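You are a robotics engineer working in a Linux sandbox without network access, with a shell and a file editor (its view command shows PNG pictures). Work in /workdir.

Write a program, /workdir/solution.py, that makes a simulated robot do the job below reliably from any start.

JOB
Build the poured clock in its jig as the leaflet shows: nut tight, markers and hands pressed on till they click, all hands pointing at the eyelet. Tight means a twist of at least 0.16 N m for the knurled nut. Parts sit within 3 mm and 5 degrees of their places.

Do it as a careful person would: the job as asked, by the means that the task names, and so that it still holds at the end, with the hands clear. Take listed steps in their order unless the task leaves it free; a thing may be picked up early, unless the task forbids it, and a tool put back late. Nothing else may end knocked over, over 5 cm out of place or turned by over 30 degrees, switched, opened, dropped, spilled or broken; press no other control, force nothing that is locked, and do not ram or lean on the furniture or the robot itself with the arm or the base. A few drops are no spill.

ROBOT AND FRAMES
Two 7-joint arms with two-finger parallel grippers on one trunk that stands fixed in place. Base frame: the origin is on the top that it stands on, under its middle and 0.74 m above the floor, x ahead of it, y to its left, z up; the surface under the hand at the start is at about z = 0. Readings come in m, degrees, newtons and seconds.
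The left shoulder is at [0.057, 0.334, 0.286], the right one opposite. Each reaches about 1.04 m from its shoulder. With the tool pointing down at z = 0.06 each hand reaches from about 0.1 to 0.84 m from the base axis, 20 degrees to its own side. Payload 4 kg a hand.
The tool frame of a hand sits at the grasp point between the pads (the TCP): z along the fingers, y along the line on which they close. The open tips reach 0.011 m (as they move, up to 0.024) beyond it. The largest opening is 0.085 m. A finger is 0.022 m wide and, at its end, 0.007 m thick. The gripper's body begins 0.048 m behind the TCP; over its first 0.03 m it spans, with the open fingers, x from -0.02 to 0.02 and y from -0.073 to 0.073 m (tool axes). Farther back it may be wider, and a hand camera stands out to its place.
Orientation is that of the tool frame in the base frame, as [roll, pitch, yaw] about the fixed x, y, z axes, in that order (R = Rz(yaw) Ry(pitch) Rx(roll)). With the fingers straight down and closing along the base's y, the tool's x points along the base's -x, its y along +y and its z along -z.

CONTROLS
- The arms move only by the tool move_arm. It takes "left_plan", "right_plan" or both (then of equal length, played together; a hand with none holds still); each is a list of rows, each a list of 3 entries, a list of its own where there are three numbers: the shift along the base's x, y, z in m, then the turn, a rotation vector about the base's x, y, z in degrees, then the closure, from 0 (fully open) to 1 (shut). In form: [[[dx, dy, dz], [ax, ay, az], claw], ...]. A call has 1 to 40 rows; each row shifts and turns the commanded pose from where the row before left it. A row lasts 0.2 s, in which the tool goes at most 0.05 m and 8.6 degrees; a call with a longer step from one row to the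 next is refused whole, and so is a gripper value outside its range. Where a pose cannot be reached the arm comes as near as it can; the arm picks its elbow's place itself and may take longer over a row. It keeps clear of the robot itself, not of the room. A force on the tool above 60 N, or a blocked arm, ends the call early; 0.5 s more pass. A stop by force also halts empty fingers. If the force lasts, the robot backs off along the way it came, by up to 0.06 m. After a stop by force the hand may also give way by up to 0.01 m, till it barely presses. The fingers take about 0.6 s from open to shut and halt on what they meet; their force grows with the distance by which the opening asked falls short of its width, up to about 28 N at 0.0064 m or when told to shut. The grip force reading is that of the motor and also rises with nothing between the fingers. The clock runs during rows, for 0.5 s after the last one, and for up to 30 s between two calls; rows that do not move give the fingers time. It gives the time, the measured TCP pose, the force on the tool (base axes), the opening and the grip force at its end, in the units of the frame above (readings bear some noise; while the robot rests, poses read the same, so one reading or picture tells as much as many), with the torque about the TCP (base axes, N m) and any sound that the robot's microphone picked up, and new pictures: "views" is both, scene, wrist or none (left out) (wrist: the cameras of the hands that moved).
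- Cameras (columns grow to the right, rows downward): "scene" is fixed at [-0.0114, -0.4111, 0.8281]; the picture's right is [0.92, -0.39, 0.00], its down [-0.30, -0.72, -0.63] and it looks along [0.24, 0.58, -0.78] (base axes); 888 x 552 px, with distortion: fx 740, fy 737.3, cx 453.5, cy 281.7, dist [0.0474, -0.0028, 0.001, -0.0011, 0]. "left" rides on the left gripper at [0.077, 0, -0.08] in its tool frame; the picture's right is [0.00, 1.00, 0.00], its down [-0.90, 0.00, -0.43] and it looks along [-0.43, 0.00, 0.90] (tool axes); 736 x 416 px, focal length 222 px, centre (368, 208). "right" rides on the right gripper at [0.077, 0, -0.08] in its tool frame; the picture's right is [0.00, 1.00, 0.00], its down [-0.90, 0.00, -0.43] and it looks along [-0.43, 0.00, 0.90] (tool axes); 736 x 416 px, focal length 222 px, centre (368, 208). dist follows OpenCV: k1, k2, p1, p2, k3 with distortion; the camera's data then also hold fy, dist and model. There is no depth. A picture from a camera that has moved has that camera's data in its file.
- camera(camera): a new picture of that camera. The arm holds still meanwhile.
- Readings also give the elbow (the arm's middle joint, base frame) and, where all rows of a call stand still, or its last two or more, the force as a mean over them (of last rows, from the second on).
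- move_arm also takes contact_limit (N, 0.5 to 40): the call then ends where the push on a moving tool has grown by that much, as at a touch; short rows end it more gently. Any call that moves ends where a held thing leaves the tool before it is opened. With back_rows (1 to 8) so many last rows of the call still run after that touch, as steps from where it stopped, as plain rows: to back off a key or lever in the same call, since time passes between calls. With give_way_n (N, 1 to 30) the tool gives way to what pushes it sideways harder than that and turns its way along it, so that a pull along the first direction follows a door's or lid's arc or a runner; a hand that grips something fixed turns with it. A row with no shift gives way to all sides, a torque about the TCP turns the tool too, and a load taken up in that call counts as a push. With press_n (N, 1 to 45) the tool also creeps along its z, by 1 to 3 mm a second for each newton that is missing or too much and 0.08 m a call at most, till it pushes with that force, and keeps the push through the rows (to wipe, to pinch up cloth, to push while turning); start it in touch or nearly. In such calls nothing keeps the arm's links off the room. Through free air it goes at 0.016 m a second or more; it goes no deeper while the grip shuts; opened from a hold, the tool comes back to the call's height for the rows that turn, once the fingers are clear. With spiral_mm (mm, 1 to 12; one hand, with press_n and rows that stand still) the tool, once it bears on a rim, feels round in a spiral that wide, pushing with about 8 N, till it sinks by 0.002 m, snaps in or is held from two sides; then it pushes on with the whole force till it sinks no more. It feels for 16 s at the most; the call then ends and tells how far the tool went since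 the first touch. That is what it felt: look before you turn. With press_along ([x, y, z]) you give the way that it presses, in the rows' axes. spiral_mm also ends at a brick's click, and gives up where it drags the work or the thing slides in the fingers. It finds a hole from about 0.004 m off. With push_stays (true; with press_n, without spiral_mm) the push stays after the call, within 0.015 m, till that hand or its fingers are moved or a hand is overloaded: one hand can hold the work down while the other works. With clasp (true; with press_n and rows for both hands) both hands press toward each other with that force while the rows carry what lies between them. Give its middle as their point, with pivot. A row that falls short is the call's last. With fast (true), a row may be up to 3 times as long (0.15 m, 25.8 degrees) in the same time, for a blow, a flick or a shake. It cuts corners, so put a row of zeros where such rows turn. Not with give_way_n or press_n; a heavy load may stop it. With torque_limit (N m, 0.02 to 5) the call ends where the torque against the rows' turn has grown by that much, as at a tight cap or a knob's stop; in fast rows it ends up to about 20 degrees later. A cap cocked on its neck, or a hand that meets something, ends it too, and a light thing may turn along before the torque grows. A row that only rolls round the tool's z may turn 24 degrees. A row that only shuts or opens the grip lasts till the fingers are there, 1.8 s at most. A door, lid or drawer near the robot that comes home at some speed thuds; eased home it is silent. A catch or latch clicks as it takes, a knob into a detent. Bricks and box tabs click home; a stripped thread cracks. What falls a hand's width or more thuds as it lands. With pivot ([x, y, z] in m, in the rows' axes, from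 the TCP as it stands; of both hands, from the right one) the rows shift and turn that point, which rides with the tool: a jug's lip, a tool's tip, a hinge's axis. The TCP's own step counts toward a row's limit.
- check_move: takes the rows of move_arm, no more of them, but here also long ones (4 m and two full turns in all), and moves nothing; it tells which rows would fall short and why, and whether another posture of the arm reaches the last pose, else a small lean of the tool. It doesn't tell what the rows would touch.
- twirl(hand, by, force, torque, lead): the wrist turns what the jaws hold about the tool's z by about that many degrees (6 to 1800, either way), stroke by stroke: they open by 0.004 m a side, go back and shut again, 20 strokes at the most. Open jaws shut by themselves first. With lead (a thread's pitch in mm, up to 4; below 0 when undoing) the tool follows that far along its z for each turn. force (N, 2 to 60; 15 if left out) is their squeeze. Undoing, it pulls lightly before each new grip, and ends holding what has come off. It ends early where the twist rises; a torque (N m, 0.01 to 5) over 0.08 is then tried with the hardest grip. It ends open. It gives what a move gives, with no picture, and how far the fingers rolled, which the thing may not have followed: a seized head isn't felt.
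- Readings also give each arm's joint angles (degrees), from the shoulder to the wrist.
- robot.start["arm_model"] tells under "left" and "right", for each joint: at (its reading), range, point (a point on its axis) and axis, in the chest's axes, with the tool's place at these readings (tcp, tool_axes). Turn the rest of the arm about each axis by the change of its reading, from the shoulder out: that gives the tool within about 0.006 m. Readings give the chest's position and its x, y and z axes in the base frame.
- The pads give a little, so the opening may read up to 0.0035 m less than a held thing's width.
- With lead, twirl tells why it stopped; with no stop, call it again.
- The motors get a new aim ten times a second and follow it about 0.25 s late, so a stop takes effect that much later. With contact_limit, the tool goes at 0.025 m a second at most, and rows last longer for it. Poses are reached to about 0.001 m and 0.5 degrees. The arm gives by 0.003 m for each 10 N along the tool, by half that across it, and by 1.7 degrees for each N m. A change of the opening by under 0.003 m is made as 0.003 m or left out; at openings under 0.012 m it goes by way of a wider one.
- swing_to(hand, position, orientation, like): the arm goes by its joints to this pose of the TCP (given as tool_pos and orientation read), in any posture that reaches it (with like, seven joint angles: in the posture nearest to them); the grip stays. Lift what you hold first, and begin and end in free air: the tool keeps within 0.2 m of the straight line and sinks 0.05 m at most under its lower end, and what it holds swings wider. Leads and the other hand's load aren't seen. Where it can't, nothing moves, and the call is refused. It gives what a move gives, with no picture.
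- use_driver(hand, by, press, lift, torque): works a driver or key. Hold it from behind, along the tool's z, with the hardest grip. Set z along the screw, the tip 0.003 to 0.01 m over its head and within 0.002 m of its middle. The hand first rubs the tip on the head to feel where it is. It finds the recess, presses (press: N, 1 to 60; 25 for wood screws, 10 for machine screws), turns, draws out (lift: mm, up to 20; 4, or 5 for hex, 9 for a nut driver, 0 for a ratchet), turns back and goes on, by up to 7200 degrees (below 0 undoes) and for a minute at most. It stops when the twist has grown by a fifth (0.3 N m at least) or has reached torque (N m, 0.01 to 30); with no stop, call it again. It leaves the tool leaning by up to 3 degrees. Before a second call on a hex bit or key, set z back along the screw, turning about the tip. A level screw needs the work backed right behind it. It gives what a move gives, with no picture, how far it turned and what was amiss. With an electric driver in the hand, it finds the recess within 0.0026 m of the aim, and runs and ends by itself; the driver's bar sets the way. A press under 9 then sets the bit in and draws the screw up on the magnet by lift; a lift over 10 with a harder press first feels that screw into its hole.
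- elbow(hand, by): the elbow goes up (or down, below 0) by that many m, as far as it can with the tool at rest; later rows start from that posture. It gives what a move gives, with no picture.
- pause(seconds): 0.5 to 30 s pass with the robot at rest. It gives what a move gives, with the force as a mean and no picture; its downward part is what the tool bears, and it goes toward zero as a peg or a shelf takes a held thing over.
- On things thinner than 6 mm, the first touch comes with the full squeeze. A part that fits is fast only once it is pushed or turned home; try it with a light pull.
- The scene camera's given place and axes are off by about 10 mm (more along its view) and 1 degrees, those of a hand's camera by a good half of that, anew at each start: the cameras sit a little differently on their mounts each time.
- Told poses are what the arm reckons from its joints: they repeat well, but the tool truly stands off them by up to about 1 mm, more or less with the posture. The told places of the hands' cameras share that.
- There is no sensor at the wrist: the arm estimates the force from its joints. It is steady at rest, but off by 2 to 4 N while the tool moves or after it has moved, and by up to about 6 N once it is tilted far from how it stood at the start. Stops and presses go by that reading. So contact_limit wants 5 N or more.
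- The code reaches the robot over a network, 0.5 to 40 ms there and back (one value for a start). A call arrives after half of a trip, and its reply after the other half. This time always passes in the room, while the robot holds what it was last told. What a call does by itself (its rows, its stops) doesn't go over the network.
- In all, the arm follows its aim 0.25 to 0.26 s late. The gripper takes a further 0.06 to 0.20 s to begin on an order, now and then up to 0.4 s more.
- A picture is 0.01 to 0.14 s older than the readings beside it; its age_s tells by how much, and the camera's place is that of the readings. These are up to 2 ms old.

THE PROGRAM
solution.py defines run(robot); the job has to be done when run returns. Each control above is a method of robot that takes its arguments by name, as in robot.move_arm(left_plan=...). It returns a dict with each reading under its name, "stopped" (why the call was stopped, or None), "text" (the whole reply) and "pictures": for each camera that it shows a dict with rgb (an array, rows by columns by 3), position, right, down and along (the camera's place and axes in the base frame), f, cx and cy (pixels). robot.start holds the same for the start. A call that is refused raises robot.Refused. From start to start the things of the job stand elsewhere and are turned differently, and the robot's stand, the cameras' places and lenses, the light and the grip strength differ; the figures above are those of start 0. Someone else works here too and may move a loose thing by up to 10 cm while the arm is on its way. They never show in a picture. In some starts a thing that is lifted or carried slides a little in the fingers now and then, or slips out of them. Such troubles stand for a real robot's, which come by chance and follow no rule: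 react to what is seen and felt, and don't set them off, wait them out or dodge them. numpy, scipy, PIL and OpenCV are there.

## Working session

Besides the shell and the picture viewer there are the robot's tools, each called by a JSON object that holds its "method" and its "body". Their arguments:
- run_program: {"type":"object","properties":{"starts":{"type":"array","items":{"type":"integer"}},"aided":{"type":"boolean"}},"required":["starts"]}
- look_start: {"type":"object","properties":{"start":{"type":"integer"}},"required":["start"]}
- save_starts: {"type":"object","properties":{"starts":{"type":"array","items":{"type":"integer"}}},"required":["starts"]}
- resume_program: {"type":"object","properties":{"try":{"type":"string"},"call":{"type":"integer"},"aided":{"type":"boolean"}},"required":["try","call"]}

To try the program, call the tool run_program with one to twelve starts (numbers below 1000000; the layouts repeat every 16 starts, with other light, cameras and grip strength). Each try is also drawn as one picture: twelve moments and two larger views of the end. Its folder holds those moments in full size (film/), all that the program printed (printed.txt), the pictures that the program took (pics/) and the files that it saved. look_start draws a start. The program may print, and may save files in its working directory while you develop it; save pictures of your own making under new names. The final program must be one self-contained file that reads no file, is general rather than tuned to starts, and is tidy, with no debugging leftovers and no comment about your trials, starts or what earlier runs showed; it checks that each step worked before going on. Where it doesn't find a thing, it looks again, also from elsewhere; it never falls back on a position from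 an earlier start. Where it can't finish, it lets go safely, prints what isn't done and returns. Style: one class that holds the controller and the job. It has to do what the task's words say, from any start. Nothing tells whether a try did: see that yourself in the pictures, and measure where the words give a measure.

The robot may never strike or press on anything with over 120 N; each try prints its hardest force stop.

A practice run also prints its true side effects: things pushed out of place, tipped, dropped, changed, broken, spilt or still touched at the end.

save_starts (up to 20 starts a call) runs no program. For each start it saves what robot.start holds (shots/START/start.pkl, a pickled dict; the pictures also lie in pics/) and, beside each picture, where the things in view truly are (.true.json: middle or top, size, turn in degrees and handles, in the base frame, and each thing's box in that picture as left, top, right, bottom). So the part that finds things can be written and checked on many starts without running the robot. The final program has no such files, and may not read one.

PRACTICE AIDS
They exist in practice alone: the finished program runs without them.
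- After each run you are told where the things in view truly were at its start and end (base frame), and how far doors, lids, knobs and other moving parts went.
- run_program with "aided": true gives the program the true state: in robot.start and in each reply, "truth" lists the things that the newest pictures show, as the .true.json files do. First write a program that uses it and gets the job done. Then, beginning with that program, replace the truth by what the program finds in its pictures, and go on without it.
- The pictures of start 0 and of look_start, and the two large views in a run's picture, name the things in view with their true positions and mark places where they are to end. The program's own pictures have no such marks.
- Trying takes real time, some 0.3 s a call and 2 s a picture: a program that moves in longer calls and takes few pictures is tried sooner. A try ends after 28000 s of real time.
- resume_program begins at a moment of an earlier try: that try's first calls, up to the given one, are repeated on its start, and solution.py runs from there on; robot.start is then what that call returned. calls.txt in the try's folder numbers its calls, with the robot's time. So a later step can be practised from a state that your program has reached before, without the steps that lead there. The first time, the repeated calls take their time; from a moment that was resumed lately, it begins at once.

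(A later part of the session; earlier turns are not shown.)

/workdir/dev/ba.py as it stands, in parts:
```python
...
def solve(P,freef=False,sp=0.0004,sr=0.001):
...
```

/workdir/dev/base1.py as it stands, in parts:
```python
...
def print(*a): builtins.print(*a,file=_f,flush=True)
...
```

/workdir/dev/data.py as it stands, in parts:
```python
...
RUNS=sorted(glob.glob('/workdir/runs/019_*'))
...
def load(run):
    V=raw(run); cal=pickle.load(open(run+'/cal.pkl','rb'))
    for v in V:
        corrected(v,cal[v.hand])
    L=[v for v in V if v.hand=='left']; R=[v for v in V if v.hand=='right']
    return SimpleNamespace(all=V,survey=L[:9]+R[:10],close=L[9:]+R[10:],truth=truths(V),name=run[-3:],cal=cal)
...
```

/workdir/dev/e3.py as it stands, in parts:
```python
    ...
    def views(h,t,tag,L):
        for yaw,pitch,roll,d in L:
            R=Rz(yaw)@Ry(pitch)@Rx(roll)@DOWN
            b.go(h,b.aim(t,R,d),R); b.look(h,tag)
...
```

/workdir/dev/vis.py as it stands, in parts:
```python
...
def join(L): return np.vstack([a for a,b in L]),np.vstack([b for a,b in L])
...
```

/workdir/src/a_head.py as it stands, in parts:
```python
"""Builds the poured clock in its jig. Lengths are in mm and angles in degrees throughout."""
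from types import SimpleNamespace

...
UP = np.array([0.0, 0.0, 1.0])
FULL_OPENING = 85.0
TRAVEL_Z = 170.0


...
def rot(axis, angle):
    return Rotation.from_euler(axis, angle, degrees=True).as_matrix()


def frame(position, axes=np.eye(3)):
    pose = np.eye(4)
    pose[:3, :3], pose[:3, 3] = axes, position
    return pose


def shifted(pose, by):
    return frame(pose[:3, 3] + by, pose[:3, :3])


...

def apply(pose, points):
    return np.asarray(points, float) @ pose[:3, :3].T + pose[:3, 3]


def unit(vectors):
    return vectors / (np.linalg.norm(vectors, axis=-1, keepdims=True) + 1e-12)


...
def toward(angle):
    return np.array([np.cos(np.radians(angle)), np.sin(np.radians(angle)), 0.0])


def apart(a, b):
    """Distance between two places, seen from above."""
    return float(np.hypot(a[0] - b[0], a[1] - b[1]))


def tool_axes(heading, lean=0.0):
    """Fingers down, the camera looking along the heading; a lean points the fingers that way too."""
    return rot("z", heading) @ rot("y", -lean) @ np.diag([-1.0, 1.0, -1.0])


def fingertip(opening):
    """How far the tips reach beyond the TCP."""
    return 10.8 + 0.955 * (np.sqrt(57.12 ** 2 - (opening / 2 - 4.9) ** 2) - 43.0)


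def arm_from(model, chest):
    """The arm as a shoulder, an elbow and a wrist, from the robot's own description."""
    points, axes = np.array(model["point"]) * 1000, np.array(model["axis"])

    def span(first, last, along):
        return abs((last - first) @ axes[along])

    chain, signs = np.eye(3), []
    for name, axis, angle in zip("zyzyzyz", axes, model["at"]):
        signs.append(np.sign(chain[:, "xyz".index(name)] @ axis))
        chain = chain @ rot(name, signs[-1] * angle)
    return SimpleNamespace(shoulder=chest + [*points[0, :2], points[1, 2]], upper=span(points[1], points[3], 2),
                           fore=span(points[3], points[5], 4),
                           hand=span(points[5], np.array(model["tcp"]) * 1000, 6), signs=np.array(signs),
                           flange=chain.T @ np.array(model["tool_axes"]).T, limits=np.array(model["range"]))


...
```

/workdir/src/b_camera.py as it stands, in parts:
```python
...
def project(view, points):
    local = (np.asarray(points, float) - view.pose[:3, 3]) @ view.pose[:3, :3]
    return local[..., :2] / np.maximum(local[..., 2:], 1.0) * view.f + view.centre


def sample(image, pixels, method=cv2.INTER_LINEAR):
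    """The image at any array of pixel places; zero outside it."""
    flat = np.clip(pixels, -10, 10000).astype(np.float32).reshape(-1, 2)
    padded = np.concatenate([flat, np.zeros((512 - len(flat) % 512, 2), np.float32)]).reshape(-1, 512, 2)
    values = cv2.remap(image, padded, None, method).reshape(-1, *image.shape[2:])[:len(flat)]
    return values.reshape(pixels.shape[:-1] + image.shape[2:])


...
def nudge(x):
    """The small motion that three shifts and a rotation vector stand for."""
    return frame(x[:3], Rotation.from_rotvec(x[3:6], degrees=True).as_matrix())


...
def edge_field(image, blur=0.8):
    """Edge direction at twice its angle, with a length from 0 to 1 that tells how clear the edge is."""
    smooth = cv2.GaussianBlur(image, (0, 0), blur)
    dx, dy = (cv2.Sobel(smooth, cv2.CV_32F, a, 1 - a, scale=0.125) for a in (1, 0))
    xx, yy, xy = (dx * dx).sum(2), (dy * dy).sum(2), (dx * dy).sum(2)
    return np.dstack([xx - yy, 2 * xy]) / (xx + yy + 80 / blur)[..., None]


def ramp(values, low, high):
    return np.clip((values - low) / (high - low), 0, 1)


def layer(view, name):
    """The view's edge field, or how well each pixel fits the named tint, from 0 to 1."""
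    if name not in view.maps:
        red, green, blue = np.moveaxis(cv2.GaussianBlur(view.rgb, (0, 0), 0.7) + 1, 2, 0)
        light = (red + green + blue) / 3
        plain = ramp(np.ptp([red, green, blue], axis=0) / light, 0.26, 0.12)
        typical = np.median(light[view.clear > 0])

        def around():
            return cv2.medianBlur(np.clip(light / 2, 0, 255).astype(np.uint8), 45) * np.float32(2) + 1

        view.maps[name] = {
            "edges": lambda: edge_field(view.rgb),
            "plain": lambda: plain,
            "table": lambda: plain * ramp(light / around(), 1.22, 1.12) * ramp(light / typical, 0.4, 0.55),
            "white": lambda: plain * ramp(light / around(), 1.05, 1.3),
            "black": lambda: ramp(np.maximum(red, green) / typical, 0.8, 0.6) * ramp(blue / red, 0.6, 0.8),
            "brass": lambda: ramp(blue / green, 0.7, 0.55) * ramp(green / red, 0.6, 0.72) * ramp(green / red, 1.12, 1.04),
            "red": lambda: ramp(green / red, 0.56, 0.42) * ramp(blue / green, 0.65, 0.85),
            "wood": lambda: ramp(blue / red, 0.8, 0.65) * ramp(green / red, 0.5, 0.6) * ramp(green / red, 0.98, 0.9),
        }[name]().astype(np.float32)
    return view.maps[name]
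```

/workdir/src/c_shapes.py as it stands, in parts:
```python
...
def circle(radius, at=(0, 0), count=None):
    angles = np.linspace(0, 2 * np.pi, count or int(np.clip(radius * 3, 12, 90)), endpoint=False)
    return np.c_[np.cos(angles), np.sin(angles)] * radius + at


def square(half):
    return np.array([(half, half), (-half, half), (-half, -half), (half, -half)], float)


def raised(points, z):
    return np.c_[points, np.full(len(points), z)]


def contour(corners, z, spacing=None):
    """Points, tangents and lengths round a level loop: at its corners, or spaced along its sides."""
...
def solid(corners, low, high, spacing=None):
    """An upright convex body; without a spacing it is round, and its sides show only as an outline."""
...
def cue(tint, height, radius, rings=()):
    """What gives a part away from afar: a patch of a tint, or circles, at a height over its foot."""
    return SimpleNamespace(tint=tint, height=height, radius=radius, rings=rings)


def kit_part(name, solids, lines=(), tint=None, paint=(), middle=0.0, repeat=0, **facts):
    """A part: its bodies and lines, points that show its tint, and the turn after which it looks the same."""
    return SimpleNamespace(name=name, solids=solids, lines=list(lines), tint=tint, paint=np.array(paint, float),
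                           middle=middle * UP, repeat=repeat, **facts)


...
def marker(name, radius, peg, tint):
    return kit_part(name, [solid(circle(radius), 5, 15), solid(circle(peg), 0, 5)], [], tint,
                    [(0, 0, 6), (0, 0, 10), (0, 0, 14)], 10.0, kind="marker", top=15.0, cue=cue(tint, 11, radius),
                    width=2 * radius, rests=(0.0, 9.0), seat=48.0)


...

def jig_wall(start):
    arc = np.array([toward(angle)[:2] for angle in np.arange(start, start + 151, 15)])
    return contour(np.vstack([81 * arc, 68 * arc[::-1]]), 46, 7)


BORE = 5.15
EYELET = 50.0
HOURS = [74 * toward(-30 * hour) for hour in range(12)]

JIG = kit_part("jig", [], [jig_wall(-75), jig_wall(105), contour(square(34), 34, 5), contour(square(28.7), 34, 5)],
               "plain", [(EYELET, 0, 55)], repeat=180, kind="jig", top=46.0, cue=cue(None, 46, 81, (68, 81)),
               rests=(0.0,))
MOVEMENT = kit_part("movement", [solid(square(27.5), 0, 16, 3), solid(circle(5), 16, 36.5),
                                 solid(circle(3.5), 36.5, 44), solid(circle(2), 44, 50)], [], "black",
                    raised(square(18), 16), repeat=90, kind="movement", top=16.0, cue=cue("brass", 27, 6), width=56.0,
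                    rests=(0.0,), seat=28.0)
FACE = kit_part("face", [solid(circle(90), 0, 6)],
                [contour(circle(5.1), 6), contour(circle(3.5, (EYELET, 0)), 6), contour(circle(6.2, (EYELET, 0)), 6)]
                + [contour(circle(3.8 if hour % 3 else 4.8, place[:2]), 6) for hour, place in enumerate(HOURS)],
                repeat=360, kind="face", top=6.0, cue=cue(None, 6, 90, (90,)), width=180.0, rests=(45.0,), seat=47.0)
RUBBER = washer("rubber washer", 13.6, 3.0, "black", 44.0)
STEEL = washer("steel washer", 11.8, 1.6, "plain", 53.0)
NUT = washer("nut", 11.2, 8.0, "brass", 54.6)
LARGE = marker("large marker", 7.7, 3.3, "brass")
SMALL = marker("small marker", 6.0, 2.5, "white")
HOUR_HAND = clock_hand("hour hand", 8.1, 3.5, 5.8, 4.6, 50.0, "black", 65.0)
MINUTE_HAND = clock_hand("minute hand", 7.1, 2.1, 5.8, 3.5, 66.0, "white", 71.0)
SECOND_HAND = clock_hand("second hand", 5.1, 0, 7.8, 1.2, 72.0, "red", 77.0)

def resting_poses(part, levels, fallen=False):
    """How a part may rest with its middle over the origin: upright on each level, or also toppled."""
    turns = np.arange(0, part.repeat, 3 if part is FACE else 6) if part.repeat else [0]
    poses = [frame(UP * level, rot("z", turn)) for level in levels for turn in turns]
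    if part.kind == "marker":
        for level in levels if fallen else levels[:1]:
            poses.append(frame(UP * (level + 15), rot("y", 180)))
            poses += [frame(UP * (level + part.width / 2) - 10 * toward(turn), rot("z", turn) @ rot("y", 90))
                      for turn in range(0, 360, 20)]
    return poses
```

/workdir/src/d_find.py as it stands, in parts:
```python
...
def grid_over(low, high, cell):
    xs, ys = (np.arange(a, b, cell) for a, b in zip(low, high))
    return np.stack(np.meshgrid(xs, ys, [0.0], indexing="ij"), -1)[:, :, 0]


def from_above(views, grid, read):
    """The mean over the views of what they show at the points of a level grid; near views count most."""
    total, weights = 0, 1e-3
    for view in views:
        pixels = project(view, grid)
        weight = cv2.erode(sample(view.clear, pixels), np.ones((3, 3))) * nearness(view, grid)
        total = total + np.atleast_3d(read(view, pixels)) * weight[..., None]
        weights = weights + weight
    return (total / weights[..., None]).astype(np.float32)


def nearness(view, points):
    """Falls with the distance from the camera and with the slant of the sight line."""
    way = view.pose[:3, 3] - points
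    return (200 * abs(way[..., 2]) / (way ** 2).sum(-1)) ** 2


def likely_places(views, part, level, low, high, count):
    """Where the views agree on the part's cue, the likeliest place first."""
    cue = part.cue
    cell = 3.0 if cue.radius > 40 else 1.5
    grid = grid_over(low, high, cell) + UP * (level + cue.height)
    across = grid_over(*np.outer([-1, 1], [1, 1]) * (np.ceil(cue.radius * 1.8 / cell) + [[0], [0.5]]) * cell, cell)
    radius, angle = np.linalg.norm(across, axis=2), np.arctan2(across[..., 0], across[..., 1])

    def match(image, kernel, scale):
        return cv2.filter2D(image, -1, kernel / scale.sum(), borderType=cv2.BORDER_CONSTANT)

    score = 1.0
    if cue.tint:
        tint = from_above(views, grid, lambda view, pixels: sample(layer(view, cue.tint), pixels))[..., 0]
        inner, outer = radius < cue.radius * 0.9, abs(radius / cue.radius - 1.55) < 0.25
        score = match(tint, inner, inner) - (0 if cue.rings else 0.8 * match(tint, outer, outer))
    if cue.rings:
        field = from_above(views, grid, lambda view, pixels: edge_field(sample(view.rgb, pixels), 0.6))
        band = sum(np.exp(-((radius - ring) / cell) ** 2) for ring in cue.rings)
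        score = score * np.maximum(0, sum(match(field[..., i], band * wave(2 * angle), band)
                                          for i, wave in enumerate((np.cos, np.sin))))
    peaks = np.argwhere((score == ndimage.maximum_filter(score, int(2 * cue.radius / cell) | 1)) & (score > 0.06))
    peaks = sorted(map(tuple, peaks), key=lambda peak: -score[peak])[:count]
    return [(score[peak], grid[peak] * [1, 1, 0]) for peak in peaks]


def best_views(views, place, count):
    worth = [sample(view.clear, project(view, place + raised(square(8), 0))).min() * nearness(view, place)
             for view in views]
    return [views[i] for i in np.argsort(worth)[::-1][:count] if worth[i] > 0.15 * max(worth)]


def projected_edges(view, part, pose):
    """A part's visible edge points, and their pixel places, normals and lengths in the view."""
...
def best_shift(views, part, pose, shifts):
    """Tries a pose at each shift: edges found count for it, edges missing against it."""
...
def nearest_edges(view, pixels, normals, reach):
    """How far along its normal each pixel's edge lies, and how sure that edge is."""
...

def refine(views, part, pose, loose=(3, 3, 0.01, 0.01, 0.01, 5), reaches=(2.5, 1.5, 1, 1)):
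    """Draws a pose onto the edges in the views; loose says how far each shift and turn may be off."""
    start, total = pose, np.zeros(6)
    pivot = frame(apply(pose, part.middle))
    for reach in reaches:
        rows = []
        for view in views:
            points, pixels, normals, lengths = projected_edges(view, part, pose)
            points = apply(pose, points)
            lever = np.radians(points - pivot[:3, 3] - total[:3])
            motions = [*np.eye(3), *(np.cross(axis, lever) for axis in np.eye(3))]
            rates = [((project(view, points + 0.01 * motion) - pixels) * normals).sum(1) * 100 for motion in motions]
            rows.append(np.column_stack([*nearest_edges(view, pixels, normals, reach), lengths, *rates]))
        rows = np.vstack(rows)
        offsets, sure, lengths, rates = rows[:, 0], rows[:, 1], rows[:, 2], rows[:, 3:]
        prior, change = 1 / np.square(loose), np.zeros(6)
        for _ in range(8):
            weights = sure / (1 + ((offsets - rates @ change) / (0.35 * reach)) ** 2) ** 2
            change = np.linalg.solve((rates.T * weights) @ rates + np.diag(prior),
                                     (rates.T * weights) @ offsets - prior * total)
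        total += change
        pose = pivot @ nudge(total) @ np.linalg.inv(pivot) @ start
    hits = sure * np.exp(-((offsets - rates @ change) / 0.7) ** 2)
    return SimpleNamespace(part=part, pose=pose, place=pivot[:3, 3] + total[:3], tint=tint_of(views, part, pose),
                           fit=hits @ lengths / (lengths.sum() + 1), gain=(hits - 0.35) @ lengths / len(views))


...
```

```bash
cd /workdir && for r in 009 010 011 012; do echo == $r; cut -c1-250 runs/${r}_start0/dbg.txt 2>/dev/null | grep -v TRUE | grep -iE "heard|stopp|contact|push|spiral" | sed 's/ T \[[^]]*\]//; s/ e \[[^]]*\]//' | head -22; done; sed -n '/^def run/,$p' runs/008_start0/solution.py | head -50
```

```text
== 009
11 seat r [313.6 100.9  77.1] w 0.0233 F [-0.4, -0.2, 0.3] ['stopped in row 9 (right hand): the force on the tool changed by as much as was asked']
23 seat r [315.3 100.5  87.1] w 0.0226 F [-0.9, -0.7, -0.9] ['stopped in row 11 (right hand): the force on the tool changed by as much as was asked']
== 010
1 twirl r [315.9  99.4  89.4] w 0.0067 F [-0.4, -0.6, 0.1] ['fingers rolled: 330.0', 'strokes: 3', 'stopped: the grip shut on nothing']
17 touch r [388.9 100.   82.8] w 0.0159 F [0.1, -1.4, 1.6] ['stopped in row 6 (right hand): the force on the tool changed by as much as was asked']
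18 push r [388.7 100.2  81.3] w 0.0159 F [-1.8, -1.0, -0.7] ['heard: snap', 'stopped in row 6 (right hand): the force on the tool changed by as much as was asked']
29 touch r [315.8 174.2  84.4] w 0.0159 F [-0.1, -0.1, 0.1] ['stopped in row 4 (right hand): the force on the tool changed by as much as was asked']
30 push r [315.8 174.4  81.2] w 0.0159 F [-0.8, -1.5, 1.5] ['heard: snap', 'stopped in row 6 (right hand): the force on the tool changed by as much as was asked']
41 spiral r [377.3 137.5  79.9] w 0.0126 F [-0.8, -1.8, 1.4] ['the right tool went since the first touch: [-0.004, -0.001, -0.0055]', 'heard: snap', 'stopped in row 3 (right hand): it sank and bears again, 
65 touch l [314.8 100.   95.3] w 0.0163 F [0.0, -0.5, 2.8] ['stopped in row 9 (left hand): the force on the tool changed by as much as was asked']
66 push l [314.7  99.3  89. ] w 0.0163 F [-0.1, -0.3, 1.0] ['stopped in row 6 (left hand): the force on the tool changed by as much as was asked']
77 touch l [315.2  99.4  98. ] w 0.0141 F [0.9, -1.9, 4.1] ['stopped in row 8 (left hand): the force on the tool changed by as much as was asked']
78 push l [315.2  99.5  96.7] w 0.0141 F [0.1, -1.1, 1.2] ['heard: snap, snap', 'stopped in row 4 (left hand): the force on the tool changed by as much as was asked']
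89 touch l [315.5  99.5 103.1] w 0.0118 F [-0.4, -1.1, 3.0] ['stopped in row 6 (left hand): the force on the tool changed by as much as was asked']
90 push l [315.5  99.8 101.7] w 0.0118 F [-0.3, -1.8, 2.6] ['heard: snap', 'stopped in row 5 (left hand): the force on the tool changed by as much as was asked']
== 011
== 012
def run(robot):
    b=B(robot); L='left';R='right'
    off=A(-0.7,0.8,1.4)
    def cradle(c,z,phi,gap,**kw):
        u=A(np.cos(np.radians(phi)),np.sin(np.radians(phi)),0);r=11+np.sqrt(90**2-25**2)+gap
        C=A(*c,z-8+tip(50));Q=Rz(phi)@DOWN
        b.both(C+u*r,Q,C-u*r+off,Q,**kw)
    b.go(R,[300,0,180],w=50); b.go(L,[380,350,180],w=50)
    c=(260.3,284.2)
    cradle(c,120,45,8); cradle(c,45,45,8)
    for g in(-1,-2,-3,-4,-5,-6): cradle(c,45,45,g,tag='sq%d'%g)
    cradle(c,55,45,-6,step=5);cradle(c,100,45,-6,step=10);b.truth(b.look(L,'lifted'),'face');b.look(R,'lifted')
    j=(315.3,99.8)
    for t in(0.33,0.67,1): cradle(A(*c)*(1-t)+A(*j)*t,100,45+8.8*t,-6)
    cradle(j,86,53.8,-6,step=5);b.truth(b.look(L,'over'),'face')
    cradle(j,68,53.8,-6,step=4);b.truth(b.look(L,'over'),'face')
    cradle(j,42,53.8,-6,step=3,contact_limit=6);b.truth(b.look(L,'down'),'face')
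    z=b.cmd[L][0][2]+8-tip(50)
    cradle(j,z,53.8,8,step=4);cradle(j,120,53.8,8);b.truth(b.look(L,'free'),'face','mov','rubb')
    b.save()
```

```bash
cd /workdir && sed -n '/^def run/,$p' runs/015_start0/solution.py | head -40; cut -c1-230 runs/015_start0/dbg.txt | grep -v TRUE | sed 's/ e \[[^]]*\]//' | tail -8; sed -n '/^def run/,$p' runs/010_start0/solution.py | tail -32
```

```text
def run(robot):
    b=B(robot); L='left';R='right'
    b.claw[R]=1.0
    def roll(deg,dz=0,per=20,quiet=False,**kw):
        n=int(np.ceil(abs(deg)/per))
        b.call('move_arm',right_plan=[[[0,0,dz/n/1000],[0,0,-deg/n],b.claw[R]]]*n,**kw)
        if not quiet: print('roll',deg,kw,b.pose(R)[0],b.st['right_orientation'][2],b.st['right_grip_width'],b.st['right_gripper_force'],b.st['right_wrist_torque'][2],str(b.st['stopped'])[:90])
        return b.st['right_wrist_torque'][2]
    def grip(w): 
        b.claw[R]=1-w/85; b.call('move_arm',right_plan=[[[0,0,0],[0,0,0],b.claw[R]]])
    def nut():
        print('   nut',[(t['yaw'],t['foot_top_z']) for t in b.look(R,'tw')['truth'] if 'knurled' in t['name']])
    grip(33); roll(-170,3.5); grip(0); nut()
    roll(-40); nut()
    for rep in range(2):
        T=[roll(3,quiet=True) for k in range(36)]
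        print(T); print(np.array(T).reshape(-1,4).mean(1)); nut()
        roll(-100);nut()
    for lim in (0.12,0.16,0.2,0.24,0.3):
        roll(130,per=12,torque_limit=lim); nut()
        roll(-100)
        if b.st['right_joint angles'][-1]<-60: grip(33);roll(-90);grip(0)
    grip(33);roll(-60);grip(0)
    roll(200,per=24); nut()
    grip(33);roll(-200);grip(0)
    roll(200,per=24); nut()
    grip(33);roll(-150); grip(0); roll(-90); nut();grip(33)
    for tq in (0.2,0.3):
        b.call('twirl',hand=R,by=360,torque=tq,lead=1.0); b.rep(R,'twirl'); nut()
   nut [(-129.0, [0.054, 0.062])]
roll -150 {} [316.4 100.8  80. ] 90.6 0.0333 0.0 0.03 None
roll -90 {} [316.5 100.   80.6] -179.7 0.0233 27.6 -0.14 None
   nut [(-128.0, [0.054, 0.062])]
116 twirl r [314.8 100.3  79.9] w 0.0348 F [-0.2, -1.5, 0.6] T [0.31, -0.01, -0.07] ['fingers rolled: 12.0', 'strokes: 2', 'stopped: the twist at the wrist rose to the torque asked for']
   nut [(-128.0, [0.054, 0.062])]
118 twirl r [315.  100.6  79.2] w 0.0348 F [-1.2, -0.5, -0.3] T [0.08, -0.13, 0.02] ['fingers rolled: 360.0', 'strokes: 3']
   nut [(-130.0, [0.054, 0.062])]
    b=B(robot); L='left';R='right'
    b.call('twirl',hand=R,by=1440,lead=1.0,torque=0.22);b.rep(R,'twirl');print(b.st['right_orientation'],b.st['right_joint angles'],b.st['time']);b.truth(b.look(R,'tw'),'nut','face','mov')
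    b.sync(R)
    b.go(R,w=0);
    for k in range(2):
        b.go(R,R=Rz(-6)@b.cmd[R][1],torque_limit=0.2,tag='test');print(b.st['right_orientation'])
    b.truth(b.look(R,'tw'),'nut','face','mov')
    b.go(R,w=36);b.by(R,[0,0,60])
    b.call('swing_to',hand=R,position=[0.3,-0.08,0.15],orientation=[180,0,180],like=[-8,40,-55,110,40,60,110]);b.sync(R);b.rep(R);print(b.st['right_joint angles'])
    J=A(314.4,100.4); off=A(-0.7,0.3)
    for (x,y,z,d,k,e,mode) in [(318,-81,9,16,0,0,0),(182,0,0,16,3,1.2,0),(280,-81,9,12,1,2.0,1),(242,-81,9,12,2,1.0,2)]:
        Q=Rz(0 if x>200 else 60)@DOWN
        b.go(R,[*(A(x,y)+off),120],Q,w=d+12);b.go(R,[*(A(x,y)+off),z+1.4+5+2.5+tip(d)],step=15);b.go(R,w=0);b.by(R,[0,0,100])
        H=J+74*A(np.cos(k*np.pi/6),np.sin(k*np.pi/6))+A(e,0)
        b.go(R,[*H,120],DOWN);b.go(R,[*H,54.4+7.5+2+tip(d)],step=15);b.look(R,'over')
        if mode==0:
            b.by(R,[0,0,-12],step=2,contact_limit=5,tag='touch');b.by(R,[0,0,-12],step=2,contact_limit=15,tag='push')
        if mode==1:
            b.call('move_arm',right_plan=[[[0,0,0],[0,0,0],1]]*3,press_n=18,spiral_mm=3);b.rep(R,'spiral');b.sync(R)
        if mode==2:
            b.call('move_arm',right_plan=[[[0,0,0],[0,0,0],1]]*8,press_n=18);b.rep(R,'press');b.sync(R)
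        b.go(R,w=d+10);b.by(R,[0,0,50])
        p=b.look(R,'done')
        for t in p['truth']:
            if 'marker' in t['name'] and t['centre'][2]>0.04: print('  TRUE',t['centre'],t['tilt'],t['foot_top_z'])
    b.go(R,[350,-150,200])
    for (x,y,yaw,d,top) in [(437.2,147.8,1.5,17,19.4),(438.3,101.8,1.5,14.5,19.4),(439.4,55.8,1.5,10,21.3)]:
        b.go(L,[x,y,130],Rz(yaw)@DOWN,w=d+12);b.truth(b.look(L,'pre'),'hand') if d==17 else 0;b.go(L,[x,y,14.5+tip(d)],step=15);b.go(L,w=0);b.go(L,[x,y,130])
        b.go(L,[315.1,99.6,130],DOWN);b.go(L,[315.1,99.6,85+tip(d)],step=10);b.look(L,'over')
        b.by(L,[0,0,-24],step=2,contact_limit=5,tag='touch');b.by(L,[0,0,-12],step=2,contact_limit=15,tag='push')
        b.go(L,w=d+10);b.go(L,[315.1,99.6,130]);b.truth(b.look(L,'done'),'hand')
    b.save()
```

```bash
cd /workdir && python - <<'EOF'
s=open('src/d_find.py').read()
a=s.index('def refine('); 
s=s[:a]+'''def refine(views, part, pose, loose=(3, 3, 0.01, 0.01, 0.01, 5), axes=np.eye(3)):
    """Draws a pose onto the edges in the views; loose says how far it may be off along and about the axes."""
    start, total = pose, np.zeros(6)
    pivot = frame(apply(pose, part.middle), axes)
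    for reach in (2.5, 1.5, 1, 1):
        rows = []
        for view in views:
            points, pixels, normals, lengths = projected_edges(view, part, pose)
            points = apply(pose, points)
            lever = np.radians(points - apply(pose, part.middle))
            motions = [*axes.T, *(np.cross(axis, lever) for axis in axes.T)]
            rates = [((project(view, points + 0.01 * motion) - pixels) * normals).sum(1) * 100 for motion in motions]
            rows.append(np.column_stack([*nearest_edges(view, pixels, normals, reach), lengths, *rates]))
        rows = np.vstack(rows)
        offsets, sure, lengths, rates = rows[:, 0], rows[:, 1], rows[:, 2], rows[:, 3:]
        prior, change = 1 / np.square(loose), np.zeros(6)
        for _ in range(8):
            weights = sure / (1 + ((offsets - rates @ change) / (0.35 * reach)) ** 2) ** 2
            change = np.linalg.solve((rates.T * weights) @ rates + np.diag(prior),
                                     (rates.T * weights) @ offsets - prior * total)
        total += change
        pose = pivot @ nudge(total) @ np.linalg.inv(pivot) @ start
    hits = sure * np.exp(-((offsets - rates @ change) / 0.7) ** 2)
    tint = share_of(views, part.tint, apply(pose, part.paint)) if part.tint and part is not JIG else 1.0
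    return SimpleNamespace(part=part, pose=pose, views=views, gain=(hits - 0.35) @ lengths / len(views),
                           quality=hits @ lengths / (lengths.sum() + 1) * ramp(tint, 0.1, 0.45))


def place_of(thing):
    return apply(thing.pose, thing.part.middle)


def share_of(views, tint, points):
    """How much of the points shows a tint, from 0 to 1."""
    seen, tints = (np.array([sample(image(view), project(view, points)) for view in views])
                   for image in (lambda view: view.clear, lambda view: layer(view, tint)))
    return float((tints * seen).sum() / (seen.sum() + 0.01))


def identify(views, part, poses, span=3.75, **freedom):
    """The pose, among those given and their level shifts, that best explains the views."""
    shifts = grid_over([-span] * 2, [span + 0.1] * 2, 1.25).reshape(-1, 3)
    tried = sorted((best_shift(views, part, pose, shifts) for pose in poses), key=lambda item: -item[0])
    return max((refine(views, part, pose, **freedom) for _, pose in tried[:3]), key=lambda found: found.gain)


def search(views, part, levels, low, high, known, count):
    """The best sightings of a part within the bounds, leaving out what the known things account for."""
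    claimed = ndimage.maximum_filter(heights_of(known), 5)
    places = [(score, place + UP * level) for level in levels
              for score, place in likely_places(views, part, level, low, high, count + 16)
              if look_up(claimed, place) < level + 1]
    sightings, tried = [], []
    for score, place in sorted(places, key=lambda item: -item[0]):
        near = best_views(views, place + UP * part.top, 4 if part.kind == "marker" else 3)
        if near and len(tried) < count + 4 and all(apart(place, other) > 10 for other in tried):
            tried.append(place)
            poses = resting_poses(part, [level for level in levels if abs(level - place[2]) < 20], place)
            found = identify(near, part, poses)
            if part.kind == "marker" and place_of(found)[2] < 25:
                on_table = place_of(found)[2] < 12
                ground = raised(circle(15, place[:2]), 0 if on_table else TRAY_TOP)
                found.quality *= ramp(share_of(near, "table" if on_table else "wood", ground), 0.2, 0.5)
            sightings.append((found.quality * (1 + score), found))
    return [found for _, found in sorted(sightings, key=lambda item: -item[0]) if found.quality > SURE][:count]


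# ---------------------------------------------------------------- free room

def footprints(views):
    """Where something stands on the bench: no two views see the bare table through a spot just above it."""
    grid = grid_over(BENCH_LOW, BENCH_HIGH, BENCH_CELL) + 9 * UP
    through = sum(sample(layer(view, "table") * view.clear, project(view, grid)) * (nearness(view, grid) > 0.03)
                  for view in views)
    return ndimage.binary_opening(ndimage.binary_closing(through < 1.3, iterations=2), iterations=2)


def heights_of(things):
    """A map of the bench that tells how high these things stand."""
    heights = np.zeros(np.ceil((BENCH_HIGH - BENCH_LOW) / BENCH_CELL).astype(int), np.float32)
    bodies = [apply(thing.pose, np.vstack([raised(body.corners, body.low), raised(body.corners, body.high)]))
              for thing in things for body in thing.part.solids]
    for corners in sorted(bodies, key=lambda corners: corners[:, 2].max()):
        cells = np.round((corners[:, :2] - BENCH_LOW) / BENCH_CELL).astype(np.int32)
        cv2.fillConvexPoly(heights, cv2.convexHull(cells[:, ::-1].copy()), corners[:, 2].max())
    return heights


def look_up(chart, points):
    cells = np.round((points[..., :2] - BENCH_LOW) / BENCH_CELL).astype(int)
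    return chart[tuple(np.moveaxis(np.clip(cells, 0, np.array(chart.shape[:2]) - 1), -1, 0))]


def with_margins(heights):
    return np.dstack([cv2.dilate(heights, cv2.getStructuringElement(cv2.MORPH_ELLIPSE, (size, size)))
                      for size in (1, 3, 5, 9)])


@lru_cache
def hand_points(opening):
    """Points all over the fingers, the gripper, its camera and the wrist, in the tool frame."""
    points = [block[0] + x * (block[4] - block[0]) + np.array([1 - y, y, 0, 0]) @ (block[:4] - block[0]) * (1 - z)
              + np.array([0, 0, 1 - y, y]) @ (block[:4] - block[0]) * z
              for block in gripper_boxes(opening) for x in np.linspace(0, 1, 5) for y in (0, 0.5, 1)
              for z in (0, 0.15, 0.4, 1)]
    return np.vstack([points, raised(square(20) + [77, 0], -65)]
                     + [raised(circle(50, count=12), z) for z in (-110, -170, -230)])


def crowding(room, pose, opening):
    """A cost for how near a hand comes to what stands round it; room holds the heights with their margins."""
    points = apply(pose, hand_points(round(opening)))
    inside = look_up(room, points) > points[:, 2:]
    return float(np.sqrt(inside.sum(0)) @ [3, 0.8, 0.25, 0.08])
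'''
open('src/d_find.py','w').write(s)
s=open('src/a_head.py').read()
s=s.replace("from types import SimpleNamespace","from functools import lru_cache\nfrom types import SimpleNamespace")
s=s.replace("TRAVEL_Z = 170.0\n","""TRAVEL_Z = 135.0
BENCH_LOW, BENCH_HIGH, BENCH_CELL = np.array([-60.0, -620.0]), np.array([660.0, 560.0]), 2.0
SURE = 0.3
""")
s=s.replace('''def apply(pose''','''def turned(pose, angle):
    return frame(pose[:3, 3], rot("z", angle) @ pose[:3, :3])


def backed(pose, by):
    return shifted(pose, -by * pose[:3, 2])


def apply(pose''')
s=s.replace('''def arm_from(''','''def grip_pose(point, heading, width, lean=0.0, inset=11.0):
    """The tool pose whose pads end level with the point; their far edge lies inset beyond it."""
    axes = tool_axes(heading, lean)
    return frame(point + inset * toward(heading) - axes @ [-11, 0, fingertip(width)], axes)


def arm_from(''')
open('src/a_head.py','w').write(s)
s=open('src/c_shapes.py').read()
a=s.index('def resting_poses')
s=s[:a]+'''def resting_poses(part, levels, place):
    """How a part may rest with its middle over a place: upright on each level, a marker also toppled."""
    turns = np.arange(0, part.repeat, 3 if part is FACE else 6) if part.repeat else [0]
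    poses = [frame(UP * level, rot("z", turn)) for level in levels for turn in turns]
    for level in (level for level in levels if part.kind == "marker" and level not in part.rests[1:]):
        poses.append(frame(UP * (level + 15), rot("y", 180)))
        poses += [frame(UP * (level + part.width / 2) - 10 * toward(turn), rot("z", turn) @ rot("y", 90))
                  for turn in range(0, 360, 20)]
    return [shifted(pose, place * [1, 1, 0]) for pose in poses]
'''
s=s.replace('''def jig_wall(start):
    arc = np.array([toward(angle)[:2] for angle in np.arange(start, start + 151, 15)])
    return contour(np.vstack([81 * arc, 68 * arc[::-1]]), 46, 7)
''','''def jig_wall(start, span):
    arc = np.array([toward(angle)[:2] for angle in np.arange(start, start + span + 1, 15)])
    return np.vstack([81 * arc, 68 * arc[::-1]])
''')
s=s.replace('''JIG = kit_part("jig", [], [jig_wall(-75), jig_wall(105), contour(square(34), 34, 5), contour(square(28.7), 34, 5)],
               "plain", [(EYELET, 0, 55)], repeat=180, kind="jig", top=46.0, cue=cue(None, 46, 81, (68, 81)),
               rests=(0.0,))
''','''JIG = kit_part("jig", [], [contour(jig_wall(start, 150), 46, 7) for start in (-75, 105)]
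               + [contour(square(half), 34, 5) for half in (28.7, 34)],
               repeat=180, kind="jig", top=46.0, cue=cue(None, 46, 81, (68, 81)), rests=(0.0,))
JIG_BULK = kit_part("jig", [solid(square(82), 0, 10), solid(square(34), 10, 34), solid(circle(3, (EYELET, 0)), 10, 58)]
                    + [solid(jig_wall(start, 15), 10, 46) for start in [*range(-75, 75, 15), *range(105, 255, 15)]])
''')
s=s.replace("EYELET = 50.0\n","EYELET = 50.0\nTRAY_TOP = 14.0\n").replace("rests=(0.0, 9.0)","rests=(0.0, TRAY_TOP - 5)")
s=s.replace("solid(circle(2), 44, 50)]","solid(circle(2), 44, 50)]")
open('src/c_shapes.py','w').write(s)
s=open('src/d_find.py').read()
s=s.replace(" if part.tint and part is not JIG else 1.0"," if part.tint else 1.0")
open('src/d_find.py','w').write(s)
EOF
cat > dev/t_inv.py <<'EOF'
exec(open('/workdir/dev/data.py').read())
for run in RUNS:
    D=load(run); S=D.survey; t=time.time()
    jig=search(S,JIG,[0],(0,-550),(560,450),[],1)[0]
    known=[SimpleNamespace(part=JIG_BULK,pose=jig.pose)]
    out=[]
    for part,n in [(p,1) for p in (FACE,MOVEMENT,NUT,RUBBER,STEEL,HOUR_HAND,MINUTE_HAND,SECOND_HAND)]+[(LARGE,4),(SMALL,8)]:
        F=search(S,part,part.rests,(0,-560),(jig.pose[0,3]+220,500),known,n+(n>1)); 
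        s=''
        for f in F:
            s+=' %.0f'%(100*f.quality)
            if part.kind=='marker' and min(apart(place_of(f),u['c']) for u in D.truth if 'marker' in u['name'])>6: s+='X(%d,%d)'%tuple(place_of(f)[:2])
        out.append(s); known+=F[:n]
    print(D.name,'|'.join(out),'%.0fs'%(time.time()-t))
EOF
python dev/t_inv.py
```

```text
114  46| 49| 47| 74| 71| 55| 67| 49| 54 61 59 32| 79 77 70 65 62 56 50 50 37X(311,-356) 37s
115  58| 68| 60| 79| 76| 70| 70| 65| 61 62 64 59 33X(500,-521)| 68 67 63 58 58 54 52 43 30X(228,-368) 33s
117  62| 67| 57| 56| 75| 72| 77| 68| 67 59 65 60 32X(501,-521)| 70 63 60 55 55 51 51 50 30X(229,-369) 33s
118  49| 40| 68| 70| 79| 70| 67| 67| 70 65 59 57 31X(511,-419)| 71 66 63 59 61 58 57 54 42s
119  52| 43| 72| 74| 85| 70| 78| 81| 74 70 71 68 52X(466,-468)| 70 66 66 65 65 61 58 60 36X(311,-356) 42s
120  62| 52| 63| 71| 77| 71| 72| 74| 68 66 66 60 42X(457,-491)| 70 65 62 62 59 56 54 55 40X(312,-354) 36s
121  60| 49| 69| 81| 83| 67| 71| 73| 70 67 58 60 33X(509,-481)| 74 72 71 67 66 68 62 60 46X(312,-356) 30s
123  53| 57| 69| 70| 71| 69| 67| 66| 63 69 66 64| 80 77 60 60 58 56 52 55 32X(312,-407) 29s
126  68| 70| 67| 75| 79| 70| 72| 72| 66 66 58 66| 70 63 63 63 57 55 55 54 27s
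127  53| 45| 74| 76| 89| 61| 62| 65| 72 73 62 63 49X(421,-426)| 71 69 66 65 64 62 59 52 34X(380,-269) 30s
```

```bash
cd /workdir && python - <<'EOF'
s=open('src/d_find.py').read()
a=s.index('def from_above'); b=s.index('def likely_places')
s=s[:a]+'''def laid_flat(view, image, grid):
    """What an image of the view shows at the points of a level grid."""
    steps = np.array([grid[0, 1] - grid[0, 0], grid[1, 0] - grid[0, 0], grid[0, 0] - view.pose[:3, 3]])
    lens = np.array([[view.f, 0, view.centre[0]], [0, view.f, view.centre[1]], [0, 0, 1]])
    return cv2.warpPerspective(image, lens @ (steps @ view.pose[:3, :3]).T, grid.shape[1::-1],
                               flags=cv2.WARP_INVERSE_MAP | cv2.INTER_LINEAR)


def from_above(views, grid, read):
    """The mean over the views of what they show on a level grid; near views count most."""
    total, weights = 0, np.float32(1e-3)
    for view in views:
        weight = cv2.erode(laid_flat(view, layer(view, "worth"), grid), np.ones((3, 3)))[..., None]
        total = total + np.atleast_3d(read(view)) * weight
        weights = weights + weight
    return total / weights


'''+s[b:]
s=s.replace("lambda view, pixels: sample(layer(view, cue.tint), pixels)","lambda view: laid_flat(view, layer(view, cue.tint), grid)")
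s=s.replace("lambda view, pixels: edge_field(sample(view.rgb, pixels), 0.6)","lambda view: edge_field(laid_flat(view, view.rgb, grid), 0.6)")
s=s.replace('''    worth = [sample(view.clear, project(view, place + raised(square(8), 0))).min() * nearness(view, place)
             for view in views]
''','''    worth = [sample(layer(view, "worth"), project(view, place + raised(square(8), 0))).min() for view in views]
''')
s=s.replace('''    through = sum(sample(layer(view, "table") * view.clear, project(view, grid)) * (nearness(view, grid) > 0.03)
                  for view in views)
''','''    through = sum(laid_flat(view, layer(view, "table") * (layer(view, "worth") > 0.03), grid) for view in views)
''')
open('src/d_find.py','w').write(s)
s=open('src/b_camera.py').read()
s=s.replace('''    xx, yy, xy = (dx * dx).sum(2), (dy * dy).sum(2), (dx * dy).sum(2)
''','''    xx, yy, xy = (cv2.transform(product, np.ones((1, 3))) for product in (dx * dx, dy * dy, dx * dy))
''')
a=s.index('def layer(')
s=s[:a]+'''def worth_of_pixels(view):
    """Falls with the distance to the bench and the slant of the sight line; zero on the gripper."""
    rows, columns = np.indices(view.clear.shape)
    rays = np.dstack([columns - view.centre[0], rows - view.centre[1], np.full(rows.shape, view.f)])
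    steep = np.maximum(0, -unit(rays) @ view.pose[2, :3])
    return view.clear * (200 / view.pose[2, 3] * steep ** 2) ** 2


def tint_map(view, name):
    """How well each pixel fits the named tint, from 0 to 1."""
    red, green, blue = cv2.split(cv2.GaussianBlur(view.rgb, (0, 0), 0.7) + 1)
    light = (red + green + blue) / 3
    typical = np.median(light[view.clear > 0])
    if name == "black":
        return ramp(np.maximum(red, green) / typical, 0.8, 0.6) * ramp(blue / red, 0.6, 0.8)
    if name == "brass":
        return ramp(blue / green, 0.7, 0.55) * ramp(green / red, 0.6, 0.72) * ramp(green / red, 1.12, 1.04)
    if name == "red":
        return ramp(green / red, 0.56, 0.42) * ramp(blue / green, 0.65, 0.85)
    if name == "wood":
        return ramp(blue / red, 0.8, 0.65) * ramp(green / red, 0.5, 0.6) * ramp(green / red, 0.98, 0.9)
    plain = ramp(np.ptp([red, green, blue], axis=0) / light, 0.26, 0.12)
    if name == "plain":
        return plain
    contrast = light / (2.0 * cv2.medianBlur(np.clip(light / 2, 0, 255).astype(np.uint8), 45) + 1)
    if name == "white":
        return plain * ramp(contrast, 1.05, 1.3)
    return plain * ramp(contrast, 1.22, 1.12) * ramp(light / typical, 0.4, 0.55)


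def layer(view, name):
    """The view's edges, the worth of its pixels or one of its tints, worked out once."""
    if name not in view.maps:
        image = edge_field(view.rgb) if name == "edges" else worth_of_pixels(view) if name == "worth" \\
            else tint_map(view, name)
        view.maps[name] = image.astype(np.float32)
    return view.maps[name]
'''
open('src/b_camera.py','w').write(s)
EOF
sed -i 's/^for run in RUNS:/for run in RUNS[int(sys.argv[1]):int(sys.argv[2])]:/' dev/t_inv.py; python -m cProfile -s tottime dev/t_inv.py 0 2 | head -22 | cut -c1-150
```

```text
114  46| 49| 47| 76| 71| 55| 67| 49| 54 61 59 32| 79 77 70 65 62 56 50 50 37X(311,-356) 18s
115  58| 68| 60| 79| 76| 70| 70| 65| 61 62 64 59 33X(500,-521)| 68 67 63 58 58 54 52 43 30X(228,-368) 15s
         9787065 function calls (9746444 primitive calls) in 35.719 seconds

   Ordered by: internal time

   ncalls  tottime  percall  cumtime  percall filename:lineno(function)
     1444    3.079    0.002    3.079    0.002 {warpPerspective}
    79831    2.703    0.000    2.719    0.000 b_camera.py:40(project)
   160647    2.457    0.000    2.457    0.000 {method 'reduce' of 'numpy.ufunc' objects}
    16418    2.426    0.000    6.429    0.000 c_shapes.py:43(outline)
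    50375    1.898    0.000    1.898    0.000 {remap}
      341    1.532    0.004    3.681    0.011 b_camera.py:102(edge_field)
     3924    1.481    0.000   13.968    0.004 d_find.py:69(best_shift)
   148232    1.238    0.000    1.717    0.000 _index_tricks_impl.py:344(__getitem__)
      584    0.999    0.002    0.999    0.002 {GaussianBlur}
       38    0.941    0.025   10.329    0.272 d_find.py:18(from_above)
      243    0.820    0.003    2.835    0.012 b_camera.py:122(tint_map)
      682    0.732    0.001    0.732    0.001 {Sobel}
      114    0.698    0.006    1.129    0.010 b_camera.py:26(corrected)
       57    0.607    0.011    0.607    0.011 {imread}
     1023    0.583    0.001    0.583    0.001 {transform}
```

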